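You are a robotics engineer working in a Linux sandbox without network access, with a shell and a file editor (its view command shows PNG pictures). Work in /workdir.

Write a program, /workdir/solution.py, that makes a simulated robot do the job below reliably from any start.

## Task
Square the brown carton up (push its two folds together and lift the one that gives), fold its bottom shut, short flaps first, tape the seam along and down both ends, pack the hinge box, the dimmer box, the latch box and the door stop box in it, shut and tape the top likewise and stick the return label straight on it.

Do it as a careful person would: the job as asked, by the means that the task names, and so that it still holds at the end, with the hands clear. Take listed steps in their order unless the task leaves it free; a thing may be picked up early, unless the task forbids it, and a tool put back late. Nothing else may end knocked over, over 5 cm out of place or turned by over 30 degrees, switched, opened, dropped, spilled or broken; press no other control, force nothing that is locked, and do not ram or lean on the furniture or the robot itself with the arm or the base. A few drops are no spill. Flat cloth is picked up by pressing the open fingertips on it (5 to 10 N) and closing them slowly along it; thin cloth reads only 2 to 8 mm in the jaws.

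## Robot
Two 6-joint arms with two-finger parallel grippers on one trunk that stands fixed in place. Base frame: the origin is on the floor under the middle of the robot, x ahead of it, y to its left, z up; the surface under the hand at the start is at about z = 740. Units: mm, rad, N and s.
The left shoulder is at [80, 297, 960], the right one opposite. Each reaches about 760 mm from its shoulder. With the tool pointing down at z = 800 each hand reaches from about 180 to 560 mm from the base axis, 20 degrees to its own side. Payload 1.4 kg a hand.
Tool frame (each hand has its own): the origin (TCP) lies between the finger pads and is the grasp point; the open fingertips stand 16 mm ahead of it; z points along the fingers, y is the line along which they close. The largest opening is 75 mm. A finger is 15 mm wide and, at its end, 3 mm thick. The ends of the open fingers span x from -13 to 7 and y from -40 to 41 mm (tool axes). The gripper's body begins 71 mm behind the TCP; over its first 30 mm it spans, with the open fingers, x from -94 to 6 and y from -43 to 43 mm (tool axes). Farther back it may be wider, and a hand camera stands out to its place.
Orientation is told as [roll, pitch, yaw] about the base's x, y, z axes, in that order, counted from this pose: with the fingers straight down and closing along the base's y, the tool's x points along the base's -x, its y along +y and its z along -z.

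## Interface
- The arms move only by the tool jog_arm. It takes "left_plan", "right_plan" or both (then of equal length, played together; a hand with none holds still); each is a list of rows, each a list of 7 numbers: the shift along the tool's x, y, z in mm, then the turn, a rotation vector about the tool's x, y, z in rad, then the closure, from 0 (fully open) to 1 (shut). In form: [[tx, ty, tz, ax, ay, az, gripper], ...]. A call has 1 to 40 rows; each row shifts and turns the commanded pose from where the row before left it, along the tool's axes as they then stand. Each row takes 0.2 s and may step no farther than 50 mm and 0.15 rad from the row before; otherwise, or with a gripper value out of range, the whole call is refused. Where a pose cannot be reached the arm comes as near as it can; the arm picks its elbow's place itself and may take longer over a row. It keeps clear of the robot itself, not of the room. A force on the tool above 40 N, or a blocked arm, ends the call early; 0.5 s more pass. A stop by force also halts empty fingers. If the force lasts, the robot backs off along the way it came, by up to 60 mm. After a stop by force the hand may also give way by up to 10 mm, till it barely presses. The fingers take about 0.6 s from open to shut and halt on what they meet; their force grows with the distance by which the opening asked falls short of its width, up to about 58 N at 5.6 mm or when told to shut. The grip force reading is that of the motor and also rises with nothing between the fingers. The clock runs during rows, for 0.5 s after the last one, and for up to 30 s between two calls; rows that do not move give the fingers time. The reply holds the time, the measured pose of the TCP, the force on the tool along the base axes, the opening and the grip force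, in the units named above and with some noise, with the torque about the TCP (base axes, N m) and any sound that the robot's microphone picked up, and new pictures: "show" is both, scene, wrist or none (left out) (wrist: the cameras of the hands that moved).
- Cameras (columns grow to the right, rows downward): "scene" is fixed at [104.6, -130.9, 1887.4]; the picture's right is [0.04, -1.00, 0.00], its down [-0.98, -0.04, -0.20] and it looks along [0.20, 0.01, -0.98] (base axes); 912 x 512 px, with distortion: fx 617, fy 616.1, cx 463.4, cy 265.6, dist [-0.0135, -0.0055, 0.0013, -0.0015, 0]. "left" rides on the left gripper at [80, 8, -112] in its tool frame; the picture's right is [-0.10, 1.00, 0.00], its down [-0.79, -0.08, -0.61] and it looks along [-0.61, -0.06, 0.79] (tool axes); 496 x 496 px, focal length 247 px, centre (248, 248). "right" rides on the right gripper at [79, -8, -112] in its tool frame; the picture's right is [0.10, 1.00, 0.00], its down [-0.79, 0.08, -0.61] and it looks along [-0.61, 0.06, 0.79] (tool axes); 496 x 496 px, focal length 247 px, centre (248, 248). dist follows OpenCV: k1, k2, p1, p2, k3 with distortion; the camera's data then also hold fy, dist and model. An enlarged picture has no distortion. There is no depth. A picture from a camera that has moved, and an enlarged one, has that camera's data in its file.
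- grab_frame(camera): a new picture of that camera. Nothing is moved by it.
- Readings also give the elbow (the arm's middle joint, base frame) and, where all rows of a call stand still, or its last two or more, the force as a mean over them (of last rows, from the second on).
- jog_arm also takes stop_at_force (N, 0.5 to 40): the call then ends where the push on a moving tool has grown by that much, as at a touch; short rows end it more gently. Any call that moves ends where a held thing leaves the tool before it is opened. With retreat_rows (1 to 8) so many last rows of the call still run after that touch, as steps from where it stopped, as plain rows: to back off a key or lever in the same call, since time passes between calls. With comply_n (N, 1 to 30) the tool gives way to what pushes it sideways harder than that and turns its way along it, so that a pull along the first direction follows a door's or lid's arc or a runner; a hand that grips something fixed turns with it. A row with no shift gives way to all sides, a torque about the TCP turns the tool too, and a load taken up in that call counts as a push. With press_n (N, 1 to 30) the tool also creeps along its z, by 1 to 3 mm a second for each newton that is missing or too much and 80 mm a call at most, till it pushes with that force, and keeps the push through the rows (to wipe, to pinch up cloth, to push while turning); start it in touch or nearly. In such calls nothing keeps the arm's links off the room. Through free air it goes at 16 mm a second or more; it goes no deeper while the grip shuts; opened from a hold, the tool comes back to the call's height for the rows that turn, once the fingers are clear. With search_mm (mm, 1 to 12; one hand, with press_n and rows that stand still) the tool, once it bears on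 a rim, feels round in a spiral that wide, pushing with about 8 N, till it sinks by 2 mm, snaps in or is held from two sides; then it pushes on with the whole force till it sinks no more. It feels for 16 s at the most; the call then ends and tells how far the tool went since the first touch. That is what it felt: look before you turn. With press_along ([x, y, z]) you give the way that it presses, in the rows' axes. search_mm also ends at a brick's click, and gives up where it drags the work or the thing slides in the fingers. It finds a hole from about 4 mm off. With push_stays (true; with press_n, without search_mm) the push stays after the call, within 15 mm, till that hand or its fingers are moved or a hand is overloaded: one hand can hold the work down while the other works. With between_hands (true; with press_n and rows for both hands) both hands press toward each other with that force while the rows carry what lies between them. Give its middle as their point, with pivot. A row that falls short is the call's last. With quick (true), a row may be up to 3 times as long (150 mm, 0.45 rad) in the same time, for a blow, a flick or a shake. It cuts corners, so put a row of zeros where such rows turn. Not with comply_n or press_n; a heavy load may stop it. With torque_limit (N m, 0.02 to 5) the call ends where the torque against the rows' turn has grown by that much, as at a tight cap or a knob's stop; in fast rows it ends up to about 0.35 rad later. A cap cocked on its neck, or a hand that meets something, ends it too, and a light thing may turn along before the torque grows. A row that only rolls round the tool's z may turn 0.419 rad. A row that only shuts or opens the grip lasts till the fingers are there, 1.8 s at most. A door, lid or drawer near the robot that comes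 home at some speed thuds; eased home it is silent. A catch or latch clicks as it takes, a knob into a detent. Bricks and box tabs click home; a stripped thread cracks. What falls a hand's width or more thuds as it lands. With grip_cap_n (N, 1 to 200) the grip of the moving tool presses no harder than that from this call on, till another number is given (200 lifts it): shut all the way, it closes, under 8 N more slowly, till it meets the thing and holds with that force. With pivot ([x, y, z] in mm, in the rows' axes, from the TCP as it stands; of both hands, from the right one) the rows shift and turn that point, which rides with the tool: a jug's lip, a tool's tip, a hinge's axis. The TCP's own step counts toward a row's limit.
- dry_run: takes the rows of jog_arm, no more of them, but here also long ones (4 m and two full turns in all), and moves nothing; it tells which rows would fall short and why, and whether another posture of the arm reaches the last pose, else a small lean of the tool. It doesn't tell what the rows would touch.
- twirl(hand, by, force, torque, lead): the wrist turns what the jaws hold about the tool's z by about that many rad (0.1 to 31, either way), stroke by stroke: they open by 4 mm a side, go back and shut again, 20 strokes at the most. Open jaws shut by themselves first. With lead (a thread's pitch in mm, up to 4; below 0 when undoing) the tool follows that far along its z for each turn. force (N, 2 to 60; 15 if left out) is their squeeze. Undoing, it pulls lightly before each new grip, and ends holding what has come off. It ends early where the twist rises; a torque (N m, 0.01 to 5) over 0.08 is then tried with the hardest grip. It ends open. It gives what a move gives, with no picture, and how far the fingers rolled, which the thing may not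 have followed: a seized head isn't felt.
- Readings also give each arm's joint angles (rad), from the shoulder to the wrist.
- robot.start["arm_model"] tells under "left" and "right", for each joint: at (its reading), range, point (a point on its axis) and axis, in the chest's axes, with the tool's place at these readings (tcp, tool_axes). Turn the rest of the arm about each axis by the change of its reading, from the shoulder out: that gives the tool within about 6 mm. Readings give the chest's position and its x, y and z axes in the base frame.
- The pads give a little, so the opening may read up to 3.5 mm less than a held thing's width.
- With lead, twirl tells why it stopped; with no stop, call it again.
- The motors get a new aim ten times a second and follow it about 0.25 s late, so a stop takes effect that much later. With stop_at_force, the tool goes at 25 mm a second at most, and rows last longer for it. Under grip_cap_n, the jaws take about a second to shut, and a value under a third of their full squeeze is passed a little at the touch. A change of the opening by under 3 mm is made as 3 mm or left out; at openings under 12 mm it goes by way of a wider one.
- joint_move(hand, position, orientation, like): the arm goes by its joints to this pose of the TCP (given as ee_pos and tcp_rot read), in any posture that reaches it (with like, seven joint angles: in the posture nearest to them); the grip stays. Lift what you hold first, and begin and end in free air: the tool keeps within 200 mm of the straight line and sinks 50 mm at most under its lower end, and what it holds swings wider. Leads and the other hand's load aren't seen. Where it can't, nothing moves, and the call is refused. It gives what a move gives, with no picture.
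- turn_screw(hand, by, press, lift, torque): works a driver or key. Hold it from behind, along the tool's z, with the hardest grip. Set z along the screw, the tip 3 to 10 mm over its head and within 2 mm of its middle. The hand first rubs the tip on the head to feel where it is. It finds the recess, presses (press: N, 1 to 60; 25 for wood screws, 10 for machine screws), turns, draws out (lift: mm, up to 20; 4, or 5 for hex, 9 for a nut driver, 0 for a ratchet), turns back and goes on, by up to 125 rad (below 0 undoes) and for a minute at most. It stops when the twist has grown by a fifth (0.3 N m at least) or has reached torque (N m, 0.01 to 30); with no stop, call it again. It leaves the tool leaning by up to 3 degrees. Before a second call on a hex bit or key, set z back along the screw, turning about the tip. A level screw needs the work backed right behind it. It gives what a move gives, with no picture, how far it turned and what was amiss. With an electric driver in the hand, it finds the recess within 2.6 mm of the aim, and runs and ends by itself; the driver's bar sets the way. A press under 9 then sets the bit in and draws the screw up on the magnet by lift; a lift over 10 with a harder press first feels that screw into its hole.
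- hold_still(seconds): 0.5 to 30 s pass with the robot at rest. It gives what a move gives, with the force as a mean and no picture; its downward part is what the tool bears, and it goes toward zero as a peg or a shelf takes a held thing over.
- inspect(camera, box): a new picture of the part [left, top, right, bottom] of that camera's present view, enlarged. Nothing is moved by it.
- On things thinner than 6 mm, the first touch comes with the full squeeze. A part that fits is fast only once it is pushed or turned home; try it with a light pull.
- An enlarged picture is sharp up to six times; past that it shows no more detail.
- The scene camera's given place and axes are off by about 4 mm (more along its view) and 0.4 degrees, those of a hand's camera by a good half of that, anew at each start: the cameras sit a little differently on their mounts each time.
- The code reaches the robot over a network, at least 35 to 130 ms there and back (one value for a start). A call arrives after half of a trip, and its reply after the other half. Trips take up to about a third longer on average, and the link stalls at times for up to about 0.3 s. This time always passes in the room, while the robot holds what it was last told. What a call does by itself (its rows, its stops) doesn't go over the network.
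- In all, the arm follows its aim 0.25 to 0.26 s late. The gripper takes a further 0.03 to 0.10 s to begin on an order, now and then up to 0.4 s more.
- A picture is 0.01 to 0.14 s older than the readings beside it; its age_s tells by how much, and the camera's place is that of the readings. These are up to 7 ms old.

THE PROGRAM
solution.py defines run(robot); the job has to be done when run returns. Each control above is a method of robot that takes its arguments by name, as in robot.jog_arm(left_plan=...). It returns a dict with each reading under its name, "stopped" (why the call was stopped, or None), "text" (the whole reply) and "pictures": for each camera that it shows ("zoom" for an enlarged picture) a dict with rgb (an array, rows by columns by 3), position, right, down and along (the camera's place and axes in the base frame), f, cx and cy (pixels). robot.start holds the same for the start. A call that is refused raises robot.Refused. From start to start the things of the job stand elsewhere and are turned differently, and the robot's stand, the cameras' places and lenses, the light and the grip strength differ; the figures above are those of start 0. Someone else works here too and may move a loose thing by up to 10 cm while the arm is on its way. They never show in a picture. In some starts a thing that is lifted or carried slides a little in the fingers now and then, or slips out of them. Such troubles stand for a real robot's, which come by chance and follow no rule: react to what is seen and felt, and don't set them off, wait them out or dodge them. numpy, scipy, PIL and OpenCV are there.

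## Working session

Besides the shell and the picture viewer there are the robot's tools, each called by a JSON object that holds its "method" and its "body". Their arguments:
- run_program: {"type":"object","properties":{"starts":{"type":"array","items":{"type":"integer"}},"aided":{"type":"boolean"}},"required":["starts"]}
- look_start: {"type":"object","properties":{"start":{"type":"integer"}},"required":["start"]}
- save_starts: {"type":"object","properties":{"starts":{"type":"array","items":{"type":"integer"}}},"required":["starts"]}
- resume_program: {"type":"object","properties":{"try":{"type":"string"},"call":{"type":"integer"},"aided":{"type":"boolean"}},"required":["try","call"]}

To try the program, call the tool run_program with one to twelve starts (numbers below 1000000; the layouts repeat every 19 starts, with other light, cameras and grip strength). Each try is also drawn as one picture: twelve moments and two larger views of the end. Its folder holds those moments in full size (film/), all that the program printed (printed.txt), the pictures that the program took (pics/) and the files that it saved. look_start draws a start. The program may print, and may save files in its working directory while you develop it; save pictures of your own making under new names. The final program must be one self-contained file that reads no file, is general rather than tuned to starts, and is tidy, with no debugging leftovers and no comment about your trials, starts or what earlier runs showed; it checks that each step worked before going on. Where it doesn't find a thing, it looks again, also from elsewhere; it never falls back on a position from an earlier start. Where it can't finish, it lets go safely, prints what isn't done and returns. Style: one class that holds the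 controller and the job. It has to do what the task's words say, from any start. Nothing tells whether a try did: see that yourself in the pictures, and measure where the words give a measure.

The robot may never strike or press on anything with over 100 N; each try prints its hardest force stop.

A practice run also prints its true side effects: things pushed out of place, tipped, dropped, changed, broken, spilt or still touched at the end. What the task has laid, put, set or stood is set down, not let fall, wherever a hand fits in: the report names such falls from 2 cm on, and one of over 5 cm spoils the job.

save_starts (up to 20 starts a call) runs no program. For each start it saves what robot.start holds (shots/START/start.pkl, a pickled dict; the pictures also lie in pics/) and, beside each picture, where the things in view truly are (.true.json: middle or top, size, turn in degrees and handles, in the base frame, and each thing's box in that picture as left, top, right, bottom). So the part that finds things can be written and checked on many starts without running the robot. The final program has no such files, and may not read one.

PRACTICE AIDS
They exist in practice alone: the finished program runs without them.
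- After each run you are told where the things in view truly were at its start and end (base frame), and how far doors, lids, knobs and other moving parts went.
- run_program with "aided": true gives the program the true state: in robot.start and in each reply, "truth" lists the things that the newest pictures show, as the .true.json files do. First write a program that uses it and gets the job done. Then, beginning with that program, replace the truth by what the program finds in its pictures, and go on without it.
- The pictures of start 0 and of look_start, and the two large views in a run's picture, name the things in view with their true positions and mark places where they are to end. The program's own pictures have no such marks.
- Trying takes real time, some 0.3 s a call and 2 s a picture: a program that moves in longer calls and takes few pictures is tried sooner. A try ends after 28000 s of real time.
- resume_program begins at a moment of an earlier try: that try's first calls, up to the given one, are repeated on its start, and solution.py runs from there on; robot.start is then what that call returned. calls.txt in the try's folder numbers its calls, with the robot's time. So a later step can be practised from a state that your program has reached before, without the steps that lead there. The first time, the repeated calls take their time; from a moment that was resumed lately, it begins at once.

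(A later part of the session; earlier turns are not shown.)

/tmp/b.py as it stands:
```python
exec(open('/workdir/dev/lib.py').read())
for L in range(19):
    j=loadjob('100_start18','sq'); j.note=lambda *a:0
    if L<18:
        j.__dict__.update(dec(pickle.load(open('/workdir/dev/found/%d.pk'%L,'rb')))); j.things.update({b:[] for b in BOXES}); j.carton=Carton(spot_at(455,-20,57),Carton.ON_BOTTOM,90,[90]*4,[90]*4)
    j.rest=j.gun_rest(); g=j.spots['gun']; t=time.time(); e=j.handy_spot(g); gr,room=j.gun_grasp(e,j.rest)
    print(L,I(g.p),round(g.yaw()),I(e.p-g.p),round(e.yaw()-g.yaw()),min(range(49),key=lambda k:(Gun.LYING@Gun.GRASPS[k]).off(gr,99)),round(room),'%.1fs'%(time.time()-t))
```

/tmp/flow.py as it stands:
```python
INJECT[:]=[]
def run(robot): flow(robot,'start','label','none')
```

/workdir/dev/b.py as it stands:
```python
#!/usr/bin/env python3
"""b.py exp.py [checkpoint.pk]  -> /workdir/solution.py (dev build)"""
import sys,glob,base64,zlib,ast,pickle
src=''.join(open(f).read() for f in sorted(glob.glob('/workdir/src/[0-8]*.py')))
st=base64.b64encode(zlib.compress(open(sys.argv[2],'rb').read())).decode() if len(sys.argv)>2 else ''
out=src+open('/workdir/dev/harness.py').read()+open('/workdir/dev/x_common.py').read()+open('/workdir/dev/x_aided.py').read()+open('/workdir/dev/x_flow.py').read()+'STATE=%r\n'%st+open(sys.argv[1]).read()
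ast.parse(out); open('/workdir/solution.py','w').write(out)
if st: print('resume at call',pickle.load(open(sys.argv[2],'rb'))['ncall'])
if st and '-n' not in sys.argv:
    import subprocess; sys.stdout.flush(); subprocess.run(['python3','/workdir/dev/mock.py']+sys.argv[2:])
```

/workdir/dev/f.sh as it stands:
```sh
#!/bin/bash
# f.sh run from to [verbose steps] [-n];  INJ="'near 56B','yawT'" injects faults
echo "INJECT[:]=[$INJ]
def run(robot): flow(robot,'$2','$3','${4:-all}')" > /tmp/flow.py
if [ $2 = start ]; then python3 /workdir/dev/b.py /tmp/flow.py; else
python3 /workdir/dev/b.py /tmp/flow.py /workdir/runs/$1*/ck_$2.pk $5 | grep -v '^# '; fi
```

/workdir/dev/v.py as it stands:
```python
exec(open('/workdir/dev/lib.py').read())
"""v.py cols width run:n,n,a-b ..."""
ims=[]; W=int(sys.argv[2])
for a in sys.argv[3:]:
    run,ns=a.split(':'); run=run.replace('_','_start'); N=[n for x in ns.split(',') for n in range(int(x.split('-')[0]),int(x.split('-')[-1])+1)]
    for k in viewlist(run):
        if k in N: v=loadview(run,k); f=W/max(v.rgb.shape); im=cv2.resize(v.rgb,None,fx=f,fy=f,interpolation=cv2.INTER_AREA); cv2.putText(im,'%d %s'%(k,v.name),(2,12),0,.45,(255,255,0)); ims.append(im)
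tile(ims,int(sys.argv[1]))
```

View /tmp/m.png

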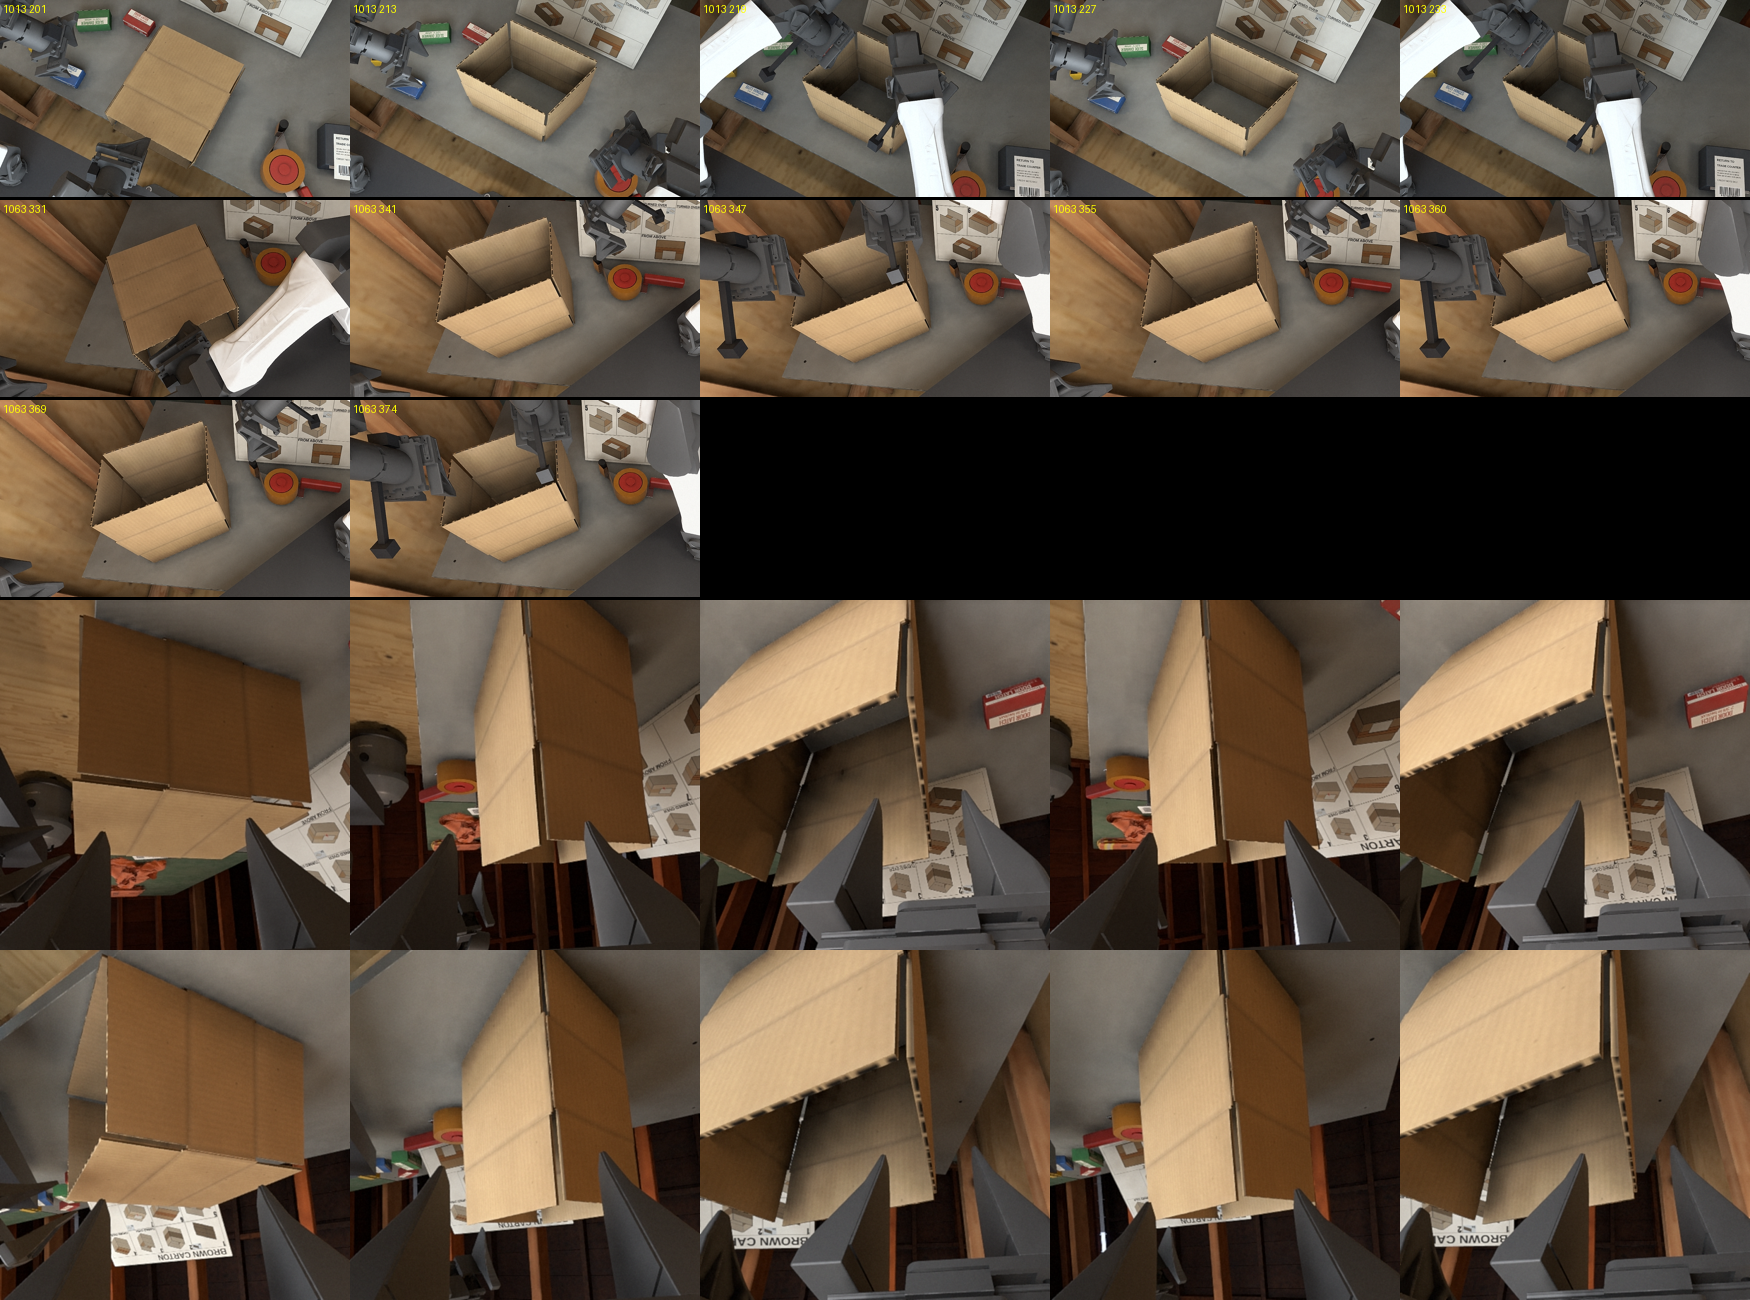

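```bash
cd /workdir && cat dev/notes.sh; cat dev/lib.py; grep -n "self.note" src/22* src/12* | cut -c1-220; ls runs | awk -F_ '$1>=95' | tr '\n' ' '; head -c 1500 runs/113_start1025/printed.txt; grep -n "approach_carton" solution.py
```

```text
#!/bin/bash
# notes.sh run from to
awk -v a=$2 -v b=$3 '{n=substr($1,2)+0; if(n>=a&&n<=b) print}' /workdir/runs/$1*/notes.txt | sed -E 's/  +/ /g; s/ P\(0,0,0\)//g'
import glob,sys,json
exec(''.join(open(f).read() for f in sorted(glob.glob('/workdir/src/[0-8]*.py')))+open('/workdir/dev/harness.py').read())
def loadview(run,n):
    v=View.__new__(View); v.__dict__.update(dec(pickle.load(open(f'/workdir/runs/{run}/v{n:03d}.pk','rb')))); v.rgb=cv2.imread(f'/workdir/runs/{run}/v{n:03d}.png')[...,::-1].copy(); return v
def loadtruth(run,n): return {t['name'].replace('brown carton ',''):t for t in pickle.load(open(f'/workdir/runs/{run}/t{n:03d}.pk','rb')) or []}
def viewlist(run): return sorted(int(f.split('/v')[-1][:-3]) for f in glob.glob(f'/workdir/runs/{run}/v[0-9]*.pk'))
def loadjob(run,ck):
    j=Job.__new__(Job); j.base={h:Pose() for h in HANDS}; j.trunk=Pose(); j.__dict__.update(dec(pickle.load(open(f'/workdir/runs/{run}/ck_{ck}.pk','rb')))); return j
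def alltruth(s):
    T={}
    for c in ('scene','left','right'):
        for t in json.load(open(f'/workdir/shots/{s%19}/pics/000_{c}.true.json'))['things']: T[t['name'].replace('brown carton ','')]=t
    return T
def poly(im,v,Pts,col=(0,255,255),closed=True,k=1):
    Pts=vec(Pts)
    if closed: Pts=np.vstack([Pts,Pts[:1]])
    for a,b in zip(Pts[:-1],Pts[1:]):
        Q=a+(b-a)*np.linspace(0,1,12)[:,None]; Q=Q[(Q-v.pose.p)@v.pose.R[:,2]>10]
        if len(Q)>1: cv2.polylines(im,[np.round((v.project(Q)*k-.5)*16).astype(np.int32)],False,col,1,cv2.LINE_AA,4)
def rect(v,o,ex,ey,xr,yr,sc,grid=None):
    X,Y=np.meshgrid(np.arange(xr[0],xr[1],1/sc),np.arange(yr[1],yr[0],-1/sc))
    im=v.sample(v.project(vec(o)+X[...,None]*vec(ex)+Y[...,None]*vec(ey)),v.rgb)
    if grid:
        g=im.copy()
        for x in range(int(np.ceil(xr[0]/grid)*grid),int(xr[1]),grid):
            u=int((x-xr[0])*sc); cv2.line(g,(u,0),(u,g.shape[0]),(0,255,255),1); cv2.putText(im,str(x),(u+2,12),0,.35,(255,255,0),1)
        for y in range(int(np.ceil(yr[0]/grid)*grid),int(yr[1]),grid):
            w=int((yr[1]-y)*sc); cv2.line(g,(0,w),(g.shape[1],w),(0,255,255),1); cv2.putText(im,str(y),(2,w-2),0,.35,(255,255,0),1)
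        im=cv2.addWeighted(im,.75,g,.25,0)
    return im
def save(im,f='/tmp/m.png'): Image.fromarray(im).save(f)
def tile(ims,cols,w=None):
    if w: ims=[cv2.resize(i,(w,int(i.shape[0]*w/i.shape[1])),interpolation=cv2.INTER_AREA) for i in ims]
    h=max(i.shape[0] for i in ims);w=max(i.shape[1] for i in ims)
    ims=[np.pad(i,((0,h-i.shape[0]),(0,w-i.shape[1]),(0,0))) for i in ims]; ims+=[ims[0]*0]*(-len(ims)%cols)
    save(np.vstack([np.hstack(ims[i:i+cols]) for i in range(0,len(ims),cols)]))
exec(open('/workdir/dev/x_common.py').read())
def draw(im,v,parts,col=(0,255,255),k=1):
    e=edge_points(parts); P_=np.einsum("nij,nj->ni", vec([b.pose.R for b in parts])[e[0]], e[1]) + vec([b.pose.p for b in parts])[e[0]]
    for u in v.project(P_[v.outline(parts,e,3)[0]]): cv2.circle(im,tuple(np.int32((u*k-.5)*16).tolist()),24,col,-1,cv2.LINE_AA,4)
def fixview(j,v):
    for k in 'balls grey grid arm_depth depth'.split(): setattr(v,k,None)
    v.maps={}
    if not hasattr(v,'strain'): v.strain=.5+(norm(j.goal[v.name].push[:3])/5 if v.name!='scene' else 0)
    if getattr(v,'hands',None) is None: v.hands={h:(forward(h,inverse(h,p)[0]-j.offset[h]*(v.call>24)),w) for h,(p,w) in v.arms.items()}
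    return j.place_view(v)
def surveyed(run):
    j=loadjob(run,'cal'); j.things={}; j.carton=None; j.grey={}; j.held={h:None for h in HANDS}
    V=[loadview(run,n) for n in viewlist(run) if n<=j.ncall]
    for v in V:
        if not hasattr(v,'arms'):
            L=[l for l in open(f'/workdir/runs/{run}/log.txt') if 'left_ee_pos' in l and int(l.split()[0][1:])<=v.call]
            if L:
                g=lambda k:json.loads(re.search(k+r': (\[[^]]*\])',L[-1])[1]); v.arms={h:(Pose(g(h+'_ee_pos'),Rotation.from_euler('xyz',g(h+'_tcp_rot')).as_matrix()@DOWN),0) for h in HANDS}
    V=[fixview(j,v) for v in V if hasattr(v,'arms')]; j.learn_grey(V); return j,V
def show(v,parts,reach=3,H=496):
    k=H/v.rgb.shape[0]; im=cv2.resize(v.rgb,None,fx=k,fy=k)
    e=edge_points(parts); P_=np.einsum("nij,nj->ni", vec([b.pose.R for b in parts])[e[0]], e[1]) + vec([b.pose.p for b in parts])[e[0]]
    i,out,end,clear,filled=v.outline(parts,e,reach)
    for u,c,f in zip(v.project(P_[i]),clear,filled): cv2.circle(im,tuple(np.int32((u*k-.5)*16).tolist()),32,(0,255,0) if c>.5 else (0,120,255) if f>.5 else (255,0,0),-1,cv2.LINE_AA,4)
    return im
def getviews(j,run,a,b): return [fixview(j,loadview(run,n)) for n in viewlist(run) if a<=n<=b]
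def why(j,hand,way,opening,*without):
    for p in way:
        b=j.balls(hand,p,opening); G={n:distance(b,j.blocks(*[m for m in ['table','trunk','carton',*j.things] if m!=n])) for n in ['table','trunk','carton',*j.things] if n not in without}
        n=min(G,key=G.get); print(I(p.p),'room %.0f'%j.room(hand,p),I(np.degrees(inverse(hand,p)[0])),n,'%.0f'%G[n])
def found(L):
    run=[f for f in sorted(glob.glob('/workdir/runs/*/ck_found.pk')) if int(f.split('start')[-1].split('/')[0])%19==int(L)][-1].split('/')[-2]
    j=loadjob(run,'found'); j.note=lambda *a:0; j.plan_spots(); return j
def mcjob(L,ck):
    j=Job.__new__(Job); j.__dict__.update(dec(pickle.load(open(f'/tmp/mc/{L}/ck_{ck}.pk','rb')))); j.note=lambda *a:0; return j
def recal(run):
    class R: start=pickle.load(open('/workdir/shots/%d/start.pkl'%(int(run.split('start')[1])%19),'rb'))
    j=Job(R); j.note=lambda *a:setattr(j,'noted',a); N=viewlist(run); V=[loadview(run,n) for n in N]
    for h in HANDS:
        v=next(v for v in V if v.name==h); j.mount[h]=v.hands[h][0].inv()@v.told
    print(j.calibrate(V[:15])); V=[fixview(j,v) for v in V]; return j,V
src/22_seeing.py:80:        self.note("search", name, within, x, score * 100)
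src/22_seeing.py:161:            self.note("carton", ring, x, score * 100)
src/22_seeing.py:194:        self.note("held", x, score * 100)
095_start18 095_start37 096_start18 097_start18 098_start18 098_start37 098_start50 098_start53 099_start18 100_start18 100_start57 101_start18 102_start59 102_start60 102_start61 102_start62 102_start63 102_start72 102_start74 102_start75 103_start75 104_start75 105_start75 106_start56 106_start60 106_start61 106_start63 106_start65 106_start66 106_start71 106_start94 107_start1000 107_start1001 107_start1002 107_start1003 107_start1004 107_start1005 107_start1006 107_start1007 107_start1008 107_start1009 108_start1004 108_start1006 108_start1008 108_start1025 109_start1004 110_start1004 111_start1025 112_start1025 113_start1025 113_start1044 114_start1010 114_start1011 114_start1012 114_start1013 114_start1014 114_start1015 114_start1016 114_start1017 114_start1018 114_start1063   search #112 latch box True sc92 (-34,-10,-2)
  door stop box moved 11.9 #116
  !! room right -0.6 call 129
  !! room right -1.1 call 134
  search #136 door stop box True sc92 (-32,-3,-3)
!! grasp 4 0
  gun moved 8.6 #290
# left a short flap [14] -0 (0.0s)
  !! room left -0.0 call 321
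  !! room left -1.5 call 322
  !! room left -1.5 call 323
  !! room left -0.4 call 324
  search #608 hinge box False sc29 
  hinge box moved 17.1 #611
  search #634 door stop box True sc90 (-31,-4,-2)
  search #665 latch box True sc79 (-31,-12,-3)
  latch box moved 64.9 #665
  search #671 latch box True sc93 (-30,-11,-3)
!! grasp 4 3
  search #955 label False sc0 
DONE label #984
923:    def approach_carton(self, **goals):
1570:        self.put_carton(self.approach_carton(**{h: (way(h, *self.style[h])[0], self.style[h][-1]) for h in HANDS}))
1666:        self.approach_carton(**{hand: (way(*option)[0], 40)})
1702:        self.approach_carton(**{h: (pose, 75) for h, pose in both(0, first + 45 * UP, 15).items()})
1747:        self.approach_carton(**{h: (grasps[h][0], 55) for h in hands})
2258:        self.approach_carton(**{h: (ways[h][0], 0) for h in HANDS})
```

```bash
cd /workdir && ls runs/113_start1025 | grep -v '^[vt][0-9]' | tr '\n' ' '; grep -n carton runs/113_start1025/notes.txt | cut -c1-200 | sed -n 1,22p; grep -n "def \|^class " dev/harness.py dev/x_common.py | cut -c1-150; ls dev/*.py | tr '\n' ' '
```

```text
calls.txt ck_c139.pk ck_c144.pk ck_c168.pk ck_c173.pk ck_c201.pk ck_c206.pk ck_c236.pk ck_c291.pk ck_c295.pk ck_c305.pk ck_c311.pk ck_c401.pk ck_c474.pk ck_c483.pk ck_c488.pk ck_c516.pk ck_c520.pk ck_c530.pk ck_c535.pk ck_c547.pk ck_c578.pk ck_c608.pk ck_c611.pk ck_c615.pk ck_c627.pk ck_c658.pk ck_c665.pk ck_c696.pk ck_c697.pk ck_c709.pk ck_c712.pk ck_c717.pk ck_c806.pk ck_c880.pk ck_c916.pk ck_c921.pk ck_c927.pk ck_c977.pk ck_cal.pk ck_found.pk ck_g056.pk ck_g079.pk ck_g101.pk ck_g126.pk ck_g277.pk ck_g403.pk ck_g459.pk ck_g561.pk ck_g592.pk ck_g642.pk ck_g678.pk ck_g808.pk ck_g864.pk ck_g900.pk ck_home.pk ck_label.pk ck_packed.pk ck_sq.pk ck_stand.pk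 ck_taped0.pk ck_taped1.pk ck_up.pk film film.png k.txt log.txt n136.png n239.png n308.png n364.png n388.png n481.png n533.png n709.png n770.png n794.png n887.png n915.png n969.png n983.png notes.txt pics printed.txt solution.py 11:#45 search carton 760 [ 274.2 -182.3  -45.8    0. ] 87.5 |l e(2,-3,0) P(0,0,0) w0 |r e(1,-1,-1) P(0,0,0) w0
42:#142 carton 0 [ 271.  -180.4  -45.3    2. ] 82.2 |l e(-2,-1,2) P(0,0,0) w75 |r e(1,-1,1) P(0,0,0) w75
43:#142 carton #142 (271,-180,-45) sq2 sc82 err(3,-10,-2,0) (0,0,0,0) (0,0,0,0)
44:#147 carton 0 [ 273.2 -184.1  -46.1    2.1] 70.6 |l e(-1,1,2) P(0,0,0) w0 |r e(1,-1,1) P(0,0,0) w0
45:#147 carton 0 [ 273.2 -184.1  -46.1    2.1] 70.6 |l e(-1,1,2) P(0,0,0) w0 |r e(1,-1,1) P(0,0,0) w0
46:#147 carton 0 [ 336.3 -119.5  -45.1    2.1] -9.7 |l e(-1,1,2) P(0,0,0) w0 |r e(1,-1,1) P(0,0,0) w0
47:#147 carton #147 (273,-184,-46) sq2 sc-9 err(7,-11,-3,0) (0,0,0,0) (0,0,0,0)
63:#171 carton 0 [420.3 -29.5 -17.5   2.1] 83.5 |l e(1,1,-1) P(0,0,0) w75 |r e(1,-2,-2) P(0,0,0) w75
64:#171 carton #171 (420,-30,-17) sq2 sc83 err(9,-16,-3,0) (0,0,0,0) (0,0,0,0)
66:#176 carton 0 [422.  -31.3 -17.9   2.1] 78.4 |l e(2,3,0) P(0,0,0) w0 |r e(0,-1,1) P(0,0,0) w0
67:#176 carton #176 (422,-31,-18) sq2 sc78 err(11,-17,-3,0) (0,0,0,0) (0,0,0,0)
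85:#204 carton 0 [418.1 -32.3 -16.1  28.8] 83.3 |l e(0,-2,0) P(0,0,0) w75 |r e(1,0,-2) P(0,0,0) w75
86:#204 carton 0 [418.4 -29.6 -14.8   2. ] 46.2 |l e(0,-2,0) P(0,0,0) w75 |r e(1,0,-2) P(0,0,0) w75
87:#204 carton 0 [418.1 -32.3 -16.1  28.7] 83.4 |l e(0,-2,0) P(0,0,0) w75 |r e(1,0,-2) P(0,0,0) w75
88:#204 carton #204 (418,-32,-16) sq28 sc83 err(8,-17,-3,0) (0,0,0,0) (0,0,0,0)
90:#209 carton 0 [419.  -32.7 -16.5  28.8] 83.9 |l e(3,1,3) P(0,0,0) w0 |r e(1,0,0) P(0,0,0) w40
91:#209 carton #209 (419,-33,-16) sq28 sc83 err(9,-18,-3,0) (0,0,0,0) (0,0,0,0)
108:#239 carton 0 [417.2 -31.3 -13.7  83. ] 87.8 |l e(-1,-1,-1) P(0,0,0) w75 |r e(1,-1,-1) P(0,0,0) w75
109:#239 carton 0 [417.3 -30.2 -12.7  33.1] 36.7 |l e(-1,-1,-1) P(0,0,0) w75 |r e(1,-1,-1) P(0,0,0) w75
110:#239 carton 0 [417.9 -30.2 -13.3  62. ] 41.1 |l e(-1,-1,-1) P(0,0,0) w75 |r e(1,-1,-1) P(0,0,0) w75
111:#239 carton 0 [417.2 -30.1 -12.7  33.2] 36.1 |l e(-1,-1,-1) P(0,0,0) w75 |r e(1,-1,-1) P(0,0,0) w75
112:#239 carton #239 (417,-31,-14) sq82 sc36 err(7,-17,-3,0) (0,0,0,0) (0,0,0,0)
dev/harness.py:6:class Counter:
dev/harness.py:7:    def __init__(s,robot,n): s.__dict__.update(r=robot,n=n,start=robot.start,Refused=robot.Refused,truth=robot.start.get('truth'),log
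dev/harness.py:8:    def __getattr__(s,k):
dev/harness.py:10:        def g(**kw):
dev/harness.py:18:def P(*a): print(*[np.round(v,1) if isinstance(v,(float,np.floating)) else v for v in a])
dev/harness.py:19:def I(v): return '('+','.join('%d'%round(x) for x in v)+')'
dev/harness.py:20:class Dev(Job):
dev/harness.py:21:    def __init__(s,robot):
dev/harness.py:31:    def check(s,name,quiet=False):
dev/harness.py:36:    def look(s,camera,box=None):
dev/harness.py:41:    def snap(s,name,cam='scene',at=None,r=260):
dev/harness.py:47:    def note(s,*a):
dev/harness.py:53:    def choose(s,hand,make,options,blocks,*a,**k):
dev/harness.py:58:    def need(s,*a):
dev/harness.py:61:    def T(s): return {t['name'].replace('brown carton ',''):t for t in s.robot.truth or []}
dev/harness.py:62:    def ang(s,tag=''):
dev/harness.py:65:    def rep(s,tag='',hs=HANDS,end='\n'):
dev/harness.py:70:    def play(s,plans,**o):
dev/harness.py:78:def enc(o):
dev/harness.py:85:def dec(o):
dev/x_common.py:1:def flat_frame(T):
dev/x_common.py:3:def tip(P,R): return Pose(P,R).ahead(-16)
dev/x_common.py:4:def front_frame(T):
dev/x_common.py:6:def gun_frame(T):
dev/x_common.py:8:def lookat(s,h,cam,at,up=(0,0,1)):
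dev/x_common.py:10:def gunR(psi,phi):
dev/x_common.py:14:def clamp(h,K,pitch,gap=0,f=0,t=30):
dev/x_common.py:18:def true_things(s):
dev/x_common.py:25:def true_carton(T):
dev/x_common.py:29:def standing(s):
dev/x_common.py:39:def tool(h,yaw,pitch,lean,spin):
dev/x_common.py:41:def true_gun(s):
dev/x_common.py:46:def watch(s,h,at,cams,avoid=None):
dev/x_common.py:47:    def mk(c,a):
dev/b.py dev/ba.py dev/ba2.py dev/ba3.py dev/banked_079.py dev/banked_092.py dev/banked_107.py dev/banked_114.py dev/base.py dev/cal_x.py dev/cand_107.py dev/cand_114.py dev/clean.py dev/e1.py dev/e10.py dev/e11.py dev/e12.py dev/e13.py dev/e14.py dev/e15.py dev/e16.py dev/e17.py dev/e18.py dev/e2.py dev/e3.py dev/e4.py dev/e5.py dev/e6.py dev/e7.py dev/e8.py dev/e9.py dev/ed.py dev/ft.py dev/gt.py dev/gunerr.py dev/guntest.py dev/harness.py dev/inside.py dev/ke.py dev/kin.py dev/lib.py dev/mc.py dev/mock.py dev/mockall.py dev/mont.py dev/mv.py dev/near.py dev/near2.py dev/plan.py dev/poise.py dev/refind.py dev/reg2.py dev/reg_all.py dev/reg_carton.py dev/regbox.py dev/shc.py dev/synth.py dev/tapes.py dev/tools.py dev/v.py dev/x_aided.py dev/x_common.py dev/x_flow.py 
```

```bash
cd /workdir && cat dev/reg_carton.py; for r in runs/10[2-9]_* runs/11[0-3]_*; do [ -f $r/notes.txt ] && [ -f $r/ck_stand.pk ] && python3 - $r <<'E'
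import sys,re,pickle
r=sys.argv[1]
n=pickle.load(open(r+'/ck_stand.pk','rb'))['ncall']
L=[l.strip() for l in open(r+'/notes.txt') if re.match(r'#\d+ carton #',l) and n-1<=int(l.split()[0][1:])<n+10]
print(r[5:],' | '.join(' '.join(l.split()[2:7]) for l in L))
E
done
```

```text
"""regression of find_carton on saved checkpoints: reg_carton.py runs..."""
exec(open('/workdir/dev/lib.py').read()); exec(open('/workdir/dev/x_aided.py').read())
for r in sys.argv[1:]:
  for f in sorted(glob.glob(f'/workdir/runs/{r}_*/ck_c[0-9]*.pk')):
    run=f.split('/')[-2]; j=loadjob(run,f.split('ck_')[-1][:-3]); j.__class__=Aided; L=viewlist(run); n=j.ncall
    if not hasattr(j,'carried'): j.carried={h:None for h in HANDS}
    j.shape={k:SHAPES[k][0] for k in j.shape}
    ids=[]; step=1 if n+1 in L else -1; k=n+(step>0); names=set()
    while k in L and loadview(run,k).name not in names: ids.append(k); names.add(loadview(run,k).name); k+=step
    if not ids: continue
    V=getviews(j,run,min(ids),max(ids)); T={}
    for k in ids: T.update(loadtruth(run,k))
    notes=[]; j.note=lambda *a:notes.append(a); j.look_round=lambda *a:V; t=time.time()
    try: Job.find_carton(j,V); ok=''
    except Failed: ok='FAIL'
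    e=j.carton; c,bad=j.true_carton(T); d=e.spot.p-c.spot.p
    print(r,n,''.join(v.name[0] for v in V),'sc',[round(a[-1]) for a in notes],'err',I([*d[:2],wrap(e.spot.yaw()-c.spot.yaw()),e.square-c.square]),ok,'%.1fs'%(time.time()-t))
102_start59 #139 (468,21,-3) sq72 sc23 err(-3,-2,0,1) | #145 (471,18,-3) sq72 sc68 err(0,-5,0,1)
102_start60 #176 (448,13,2) sq75 sc-9 err(-7,6,1,0) | #182 (449,12,2) sq76 sc68 err(-6,5,1,1)
102_start61 #140 (477,15,4) sq78 sc12 err(1,-7,-1,2) | #146 (479,20,4) sq75 sc63 err(4,-3,-1,-1)
102_start62 #140 (435,19,-9) sq70 sc1 err(0,2,0,0) | #146 (436,18,-9) sq71 sc69 err(1,2,1,1)
102_start63 #185 (440,23,-5) sq68 sc13 err(0,-13,-2,0) | #191 (443,22,-5) sq70 sc66 err(3,-14,-2,2)
102_start72 #139 (504,10,0) sq79 sc-17 err(-4,-8,-1,0) | #145 (512,9,0) sq79 sc75 err(3,-9,-1,0)
102_start74 #156 (436,16,12) sq74 sc13 err(6,10,1,0) | #162 (437,19,11) sq72 sc59 err(7,13,1,-2)
104_start75 #415 (435,-37,-9) sq74 sc7 err(6,-18,-2,0) | #421 (439,-34,-11) sq74 sc56 err(10,-16,-4,0)
105_start75 #406 (435,-37,-9) sq73 sc11 err(6,-18,-2,0) | #412 (437,-36,-10) sq73 sc61 err(8,-17,-3,-1)
108_start1004 #142 (444,16,2) sq75 sc17 err(-10,-6,-2,-1) | #148 (445,23,2) sq72 sc50 err(-9,1,-2,-4)
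108_start1006 #425 (451,-41,-16) sq73 sc-12 err(8,-18,-2,0) | #431 (452,-42,-16) sq73 sc72 err(10,-19,-2,0)
108_start1008 #140 (442,16,14) sq78 sc12 err(2,-17,-3,1) | #146 (443,19,14) sq78 sc72 err(4,-15,-3,0)
108_start1025 #335 (430,-39,-15) sq75 sc-3 err(7,-16,-2,0) | #341 (433,-35,-16) sq74 sc59 err(9,-12,-3,-2)
113_start1025 #308 (432,-35,-14) sq72 sc-4 err(7,-16,-3,-1) | #314 (434,-37,-14) sq74 sc72 err(9,-18,-3,0)
113_start1044 #313 (432,-35,-16) sq74 sc-8 err(9,-16,-2,0) | #319 (434,-37,-17) sq74 sc76 err(11,-17,-3,0)
```

```bash
cd /workdir && dev/f.sh 0 start taped0 none
```

```text
(no output)
```

{"method": "run_program", "body": {"starts": [1013,1063], "aided": true}}

```text
start 1013: the program ran to its end; ended at 505 s after 368 calls; force stops 0; side effects: none; picture: runs/115_start1013/film.png
truly, at the start (base frame, mm): brown carton middle [405.0, 155.0, 742.0], turned -93.0 degrees; hinge box middle [349.0, 374.0, 754.0], turned -88.0 degrees; brown carton inside top [361.0, 157.0, 828.0], turned -93.0 degrees; dimmer box middle [531.0, 391.0, 759.0], turned 120.0 degrees; latch box middle [664.0, 255.0, 756.0], turned -96.0 degrees; door stop box middle [622.0, 99.0, 757.0], turned -71.0 degrees; return label middle [459.0, -424.0, 815.0], turned -70.0 degrees; label feeder middle [484.0, -415.0, 777.0], turned -70.0 degrees; brown carton left bottom flap middle [317.0, 194.0, 749.0], turned to 0.0 degrees (shut 90.0, open 0.0); red tape gun middle [459.0, -214.0, 769.0], turned -7.0 degrees; brown carton left wall middle [407.0, 190.0, 749.0], turned to 2.0 degrees (shut 90.0, open 0.0); brown carton front bottom flap middle [311.0, 159.0, 742.0], turned to 0.0 degrees (shut 90.0, open 0.0); brown carton left top flap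 middle [497.0, 186.0, 749.0], turned to 0.0 degrees (shut 90.0, open 0.0); brown carton front top flap middle [499.0, 151.0, 742.0], turned to 0.0 degrees (shut 90.0, open 0.0); brown carton right bottom flap middle [306.0, -46.0, 745.0], turned to -0.0 degrees (shut 90.0, open 0.0); brown carton right wall middle [396.0, -50.0, 745.0], turned to 2.0 degrees (shut 90.0, open 0.0)
truly, at the end (base frame, mm): brown carton middle [411.0, -79.0, 876.0], turned -30.0 degrees; hinge box middle [349.0, 374.0, 754.0], turned -88.0 degrees; brown carton inside top [454.0, -3.0, 921.0], turned -30.0 degrees; dimmer box middle [531.0, 391.0, 759.0], turned 120.0 degrees; latch box middle [588.0, 263.0, 756.0], turned -95.0 degrees; door stop box middle [409.0, 504.0, 757.0], turned 30.0 degrees; return label middle [459.0, -424.0, 815.0], turned -70.0 degrees; brown carton left wall middle [351.0, 56.0, 876.0], turned to 87.7 degrees (shut 90.0, open 0.0); brown carton right wall middle [562.0, -65.0, 876.0], turned to 87.7 degrees (shut 90.0, open 0.0); brown carton left bottom flap middle [388.0, 33.0, 923.0], turned to 90.0 degrees (shut 90.0, open 0.0); brown carton right bottom flap middle [526.0, -43.0, 923.0], turned to 90.0 degrees (shut 90.0, open 0.0); brown carton front bottom flap middle [432.0, -41.0, 927.0], turned to 90.2 degrees (shut 90.0, open 0.0); brown carton back bottom flap middle [481.0, 31.0, 927.0], turned to 90.3 degrees (shut 90.0, open 0.0); brown carton back wall middle [503.0, 69.0, 876.0], turned to 92.3 degrees (shut 90.0, open 0.0); brown carton right top flap middle [562.0, -66.0, 787.0], turned to -0.0 degrees (shut 90.0, open 0.0); brown carton left top flap middle [351.0, 56.0, 787.0], turned to -0.0 degrees (shut 90.0, open 0.0)
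truly, parts that move: brown carton left bottom flap turns from 90 (shut) to 0 (open) degrees: 0 at the start, 0 to 141.7 on the way, 90 at the end; brown carton left wall turns from 90 (shut) to 0 (open) degrees: 2 at the start, 2 to 135 on the way, 87.7 at the end; brown carton front bottom flap turns from 90 (shut) to 0 (open) degrees: 0 at the start, -23.2 to 90.3 on the way, 90.2 at the end; brown carton left top flap turns from 90 (shut) to 0 (open) degrees: 0 at the start, 0 to 0 on the way, -0 at the end; brown carton front top flap turns from 90 (shut) to 0 (open) degrees: 0 at the start, -0.2 to 3.1 on the way, 1.5 at the end; brown carton right bottom flap turns from 90 (shut) to 0 (open) degrees: -0 at the start, -0 to 133.4 on the way, 90 at the end; brown carton right wall turns from 90 (shut) to 0 (open) degrees: 2 at the start, 2 to 135 on the way, 87.7 at the end; brown carton right top flap turns from 90 (shut) to 0 (open) degrees: -0 at the start, -0 to -0 on the way, -0 at the end
  gun moved 8.8 #173
DONE taped0 #368

start 1063: the program ran to its end; ended at 295 s after 232 calls; force stops 0; side effects: none; picture: runs/115_start1063/film.png
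truly, at the start (base frame, mm): hinge box middle [347.0, 65.0, 754.0], turned -134.0 degrees; brown carton inside top [243.0, -140.0, 828.0], turned -133.0 degrees; dimmer box middle [461.0, -278.0, 759.0], turned -146.0 degrees; latch box middle [417.0, 6.0, 756.0], turned -101.0 degrees; door stop box middle [578.0, -145.0, 757.0], turned 43.0 degrees; return label middle [-12.0, -621.0, 815.0], turned -133.0 degrees; brown carton back top flap middle [228.0, -359.0, 752.0], turned to 0.0 degrees (shut 90.0, open 0.0); brown carton front top flap middle [344.0, -235.0, 742.0], turned to 0.0 degrees (shut 90.0, open 0.0); brown carton left top flap middle [365.0, -207.0, 749.0], turned to 0.0 degrees (shut 90.0, open 0.0); brown carton back wall middle [159.0, -295.0, 752.0], turned to 178.0 degrees (shut 90.0, open 0.0); brown carton left wall middle [300.0, -145.0, 749.0], turned to 2.0 degrees (shut 90.0, open 0.0); leaflet middle [475.0, -476.0, 873.0], turned -133.0 degrees; brown carton back bottom flap middle [91.0, -230.0, 752.0], turned to 0.0 degrees (shut 90.0, open 0.0); brown carton front bottom flap middle [208.0, -107.0, 742.0], turned to 0.0 degrees (shut 90.0, open 0.0); brown carton left bottom flap middle [235.0, -84.0, 749.0], turned to 0.0 degrees (shut 90.0, open 0.0); red tape gun middle [21.0, -468.0, 769.0], turned -41.0 degrees
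truly, at the end (base frame, mm): brown carton middle [276.0, -171.0, 742.0], turned -133.0 degrees; hinge box middle [165.0, -764.0, 754.0], turned 99.0 degrees; brown carton inside top [243.0, -140.0, 828.0], turned -133.0 degrees; dimmer box middle [226.0, -646.0, 759.0], turned 115.0 degrees; latch box middle [417.0, 6.0, 756.0], turned -101.0 degrees; door stop box middle [578.0, -145.0, 757.0], turned 43.0 degrees; return label middle [-12.0, -621.0, 815.0], turned -133.0 degrees; brown carton left top flap middle [365.0, -207.0, 749.0], turned to 0.0 degrees (shut 90.0, open 0.0); brown carton front top flap middle [344.0, -235.0, 742.0], turned to 0.0 degrees (shut 90.0, open 0.0); brown carton left wall middle [300.0, -145.0, 749.0], turned to 2.0 degrees (shut 90.0, open 0.0); brown carton back top flap middle [228.0, -359.0, 752.0], turned to 0.0 degrees (shut 90.0, open 0.0); leaflet middle [475.0, -476.0, 873.0], turned -133.0 degrees; brown carton back wall middle [159.0, -295.0, 752.0], turned to 178.0 degrees (shut 90.0, open 0.0); brown carton left bottom flap middle [235.0, -84.0, 749.0], turned to 0.0 degrees (shut 90.0, open 0.0); brown carton front bottom flap middle [208.0, -107.0, 742.0], turned to 0.0 degrees (shut 90.0, open 0.0); brown carton back bottom flap middle [91.0, -230.0, 752.0], turned to 0.0 degrees (shut 90.0, open 0.0)
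truly, parts that move: brown carton back top flap turns from 90 (shut) to 0 (open) degrees: 0 at the start, 0 to 0 on the way, 0 at the end; brown carton front top flap turns from 90 (shut) to 0 (open) degrees: 0 at the start, 0 to 0 on the way, 0 at the end; brown carton left top flap turns from 90 (shut) to 0 (open) degrees: 0 at the start, 0 to 0 on the way, 0 at the end; brown carton back wall turns from 90 (shut) to 0 (open) degrees: 178 at the start, 178 to 178 on the way, 178 at the end; brown carton left wall turns from 90 (shut) to 0 (open) degrees: 2 at the start, 2 to 2 on the way, 2 at the end; brown carton back bottom flap turns from 90 (shut) to 0 (open) degrees: 0 at the start, 0 to 0 on the way, 0 at the end; brown carton front bottom flap turns from 90 (shut) to 0 (open) degrees: 0 at the start, 0 to 0 on the way, 0 at the end; brown carton left bottom flap turns from 90 (shut) to 0 (open) degrees: 0 at the start, 0 to 0 on the way, 0 at the end
  [79] STOP stopped in row 13 (right hand): the held thing left the tool; the commanded pose is now th
While making room, the right arm was stopped on its way.
  search #83 hinge box False sc-47 
  search #96 hinge box False sc-49 
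  search #96 hinge box False sc13 
  [97] the hinge box is not to be seen
While making room, the hinge box is not to be seen.
  search #103 hinge box False sc-48 
  search #115 hinge box False sc-49 
  search #115 hinge box False sc2 
  [116] the hinge box is not to be seen
While making room, the hinge box is not to be seen.
  search #122 hinge box False sc-48 
  search #134 hinge box False sc-49 
  search #134 hinge box False sc12 
  [135] the hinge box is not to be seen
While making room, the hinge box is not to be seen.
  search #141 hinge box False sc-48 
  search #153 hinge box False sc-49 
  search #153 hinge box False sc2 
  [154] the hinge box is not to be seen
While making room, the hinge box is not to be seen.
  search #160 hinge box False sc-48 
  search #172 hinge box False sc-49 
  search #172 hinge box False sc17 
  [173] the hinge box is not to be seen
While making room, the hinge box is not to be seen.
  search #179 hinge box False sc-48 
  search #191 hinge box False sc-49 
  search #191 hinge box False sc13 
  [192] the hinge box is not to be seen
While making room, the hinge box is not to be seen.
  search #198 hinge box False sc-48 
  search #210 hinge box False sc-49 
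  search #210 hinge box False sc15 
  [211] the hinge box is not to be seen
While making room, the hinge box is not to be seen.
  search #217 hinge box False sc-48 
  search #229 hinge box False sc-49 
  search #229 hinge box False sc11 
  [230] the hinge box is not to be seen
While making room, the hinge box is not to be seen.
FAILED in cal #232 Failed('making room did not succeed') [('make_room', 2397), ('repeat', 1447)]
```

```bash
cd /workdir && sed -n 1105,1204p dev/banked_114.py; dev/notes.sh 115_start1063 66 97 | cut -c1-200; python3 dev/v.py 4 450 115_1063:81-96
```

```text
    # ---- seeing

    def views_of(self, point, radius, cameras=("scene", "left", "right")):
        """Enlarged pictures round a point, from those cameras that have it in view."""
        views = []
        for camera in cameras:
            whole = self.scene if camera == "scene" else self.lens[camera]
            if camera != "scene":
                whole.pose = self.at(camera) @ self.mount[camera]
            middle = whole.project(point)
            if whole.inside(middle, -40):
                half = radius * whole.f[0] / max(radius, (point - whole.pose.p) @ whole.pose.R[:, 2])
                box = np.r_[np.maximum(middle - half, 0), np.minimum(middle + half, whole.size)]
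                views.append(self.look(camera, box if (box[2:] - box[:2]).max() < 0.85 * whole.size[0] else None))
        return views

    def screened(self, views, *without):
        """The views, knowing what the arms and the known things hide in them."""
        for view in views:
            if view.balls is None:
                arms = {h: placed(self.base[h], arm_balls(h, inverse(h, read)[0] + self.offset[h], width))
                        for h, (read, width) in view.hands.items()}
                view.balls = np.vstack([*arms.values(), *[chain(arms[h][-1], (70, 300 * SIDE[h], 940, 55), 4) for h in HANDS]])
            view.grey = self.grey.get(view.name)
        return [view.screen(self.blocks("table", *without)) for view in views]

    def learn_grey(self, views):
        """The colour of the table in each camera."""
        table = table_grid(np.arange(260, 620, 12), np.arange(-460, 500, 12))
        for name in ("scene",) + HANDS:
            found = np.vstack([v.sample(v.sees(table)[0], v.rgb)[v.sees(table)[1]] for v in self.screened(views) if v.name == name])
            self.grey[name] = np.median(found[np.ptp(found, axis=1) < 0.3 * found.max(1)], 0)

    @staticmethod
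    def hints(views, colours, height, across, near, within):
        """Places where the cameras agree on a patch of some colours, at some height and of some size."""
        steps = np.arange(-within, within + 1, 8)
        grid = table_grid(near[0] + steps[abs(steps) < 560], near[1] + steps) + height * UP
        like, count = 0.0, 0.7
        for view in views:
            pixels, seen = view.sees(grid)
            like, count = like + seen * view.sample(pixels, np.max([view.likeness(c) for c in colours.split()], 0)), count + seen
        heat = cv2.GaussianBlur(like / count, (0, 0), across / 28) - 0.7 * cv2.GaussianBlur(like / count, (0, 0), across / 10)
        peaks = heat == cv2.dilate(heat, np.ones((across // 8 | 1,) * 2))
        return grid[peaks][np.argsort(-heat[peaks])[:4], :2]

    @staticmethod
    def handle_turn(views, place, likely):
        """How the gun is turned round its roll: so that the red handle shows, or else so that it is hidden."""
        turns = np.arange(-180, 180, 4)
        lines = vec([(spot_at(*place, likely + turn) @ Gun.LYING)(np.linspace((-285, 34, 5), (-172, 34, 5), 12)) for turn in turns])
        votes = -abs(turns) / 30
        for view in views:
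            pixels, seen = view.sees(lines)
            votes += np.sum(seen * (view.sample(pixels, view.likeness("red")) - 0.4), 1)
        return likely + turns[votes.argmax()]

    def search(self, name, views, near=(400, 0), within=760, enough=0.28, slack=0.01):
        """Fit a thing to the views, where it was (within 0) or farther round, with some slack in height.
        It is noted if they bear out enough of it."""
        views, found = self.screened(views, name), []

        def spot(x):
            return spot_at(*x[:3]) + (2 * Carton.BOARD * self.in_carton(x[:3]) + x[3]) * UP

        def measure(shape, seeds):
            return *fit(views, lambda x: shape.parts(spot(x)), seeds, (40, 40, 30, slack), max(30, shape.patch[2] / 3)), shape

        for shape in SHAPES[name] if within else [self.shape[name]]:
            if within:
                found.append(measure(shape, [(*place, yaw, 0) for place in self.hints(views, *shape.patch, near, within) for yaw in shape.yaws]))
            else:
                found.append(measure(shape, [(*near[:2], self.spots[name].yaw(), 0)]))
            if found[-1][1] > 0.5:
                break
        x, score, shape = max(found, key=lambda f: f[1])
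        if name == "gun":
            x, score, _ = measure(shape, [(*x[:2], self.handle_turn(views, x[:2], self.spots.get(name, spot(x)).yaw()), 0)])
        if name in BOXES and name in self.spots:
            x[2] = self.spots[name].yaw() + wrap(x[2] - self.spots[name].yaw(), 180)
        if score > (0.55 if name in self.spots and self.in_carton(self.spots[name].p) and not self.in_carton(x[:3]) else enough):
            self.put(name, spot(x), shape)
            return True
        return False

    def put(self, name, spot, shape=None):
        self.spots[name], self.shape[name] = spot, shape or self.shape[name]
        if name == "carton":
            self.carton = Carton(spot, None, 2)
        else:
            self.things[name] = self.shape[name].blocks(spot)

    def look_round(self, point, radius):
        """Pictures of a place from several sides, taken with the hands that are free."""
        views, free = [], [h for h in HANDS if self.held[h] is None and not self.aim(h).push.any()]
        for turn in (25, 0):
            for hand in free:
                self.watch(hand, point, turn)
            views += self.views_of(point, radius)
        return views
#67 search dimmer box 0 [ 202.7 -654.3 -67.7 0. ] 91.7 |l e(-1,2,0) w0 |r e(-2,1,-3) w61
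#67 shift hinge box [ 106. -737.6 740. ] -84.0 10.1 |l e(-1,2,0) w0 |r e(-2,1,-3) w61
#71 search hinge box 0 [355.6 51.2 43.4 0. ] 93.1 |l e(-1,2,0) w0 |r e(-1,1,2) w68
#76 gripped hinge box |l e(-1,2,0) w0 |r e(0,-1,1) w51
#83 search hinge box 0 [355.6 51.2 43.4 0. ] -47.8 |l e(0,0,0) w0 |r e(0,1,-4) w30
#85 search hinge box 160 [ 195.6 -108.8 108. 0. ] -37.7 |l e(0,0,0) w0 |r e(0,1,-4) w30
#96 search hinge box 0 [355.6 51.2 43.4 0. ] -49.1 |l e(-4,0,-2) w75 |r e(2,0,-2) w74
#96 search hinge box 760 [ -29.2 -517.9 103.4 -0. ] 13.8 |l e(-4,0,-2) w75 |r e(2,0,-2) w74
#96 TROUBLE the hinge box is not to be seen |l e(-4,0,-2) w75 |r e(2,0,-2) w74 (276,-171,742) -133.0
```

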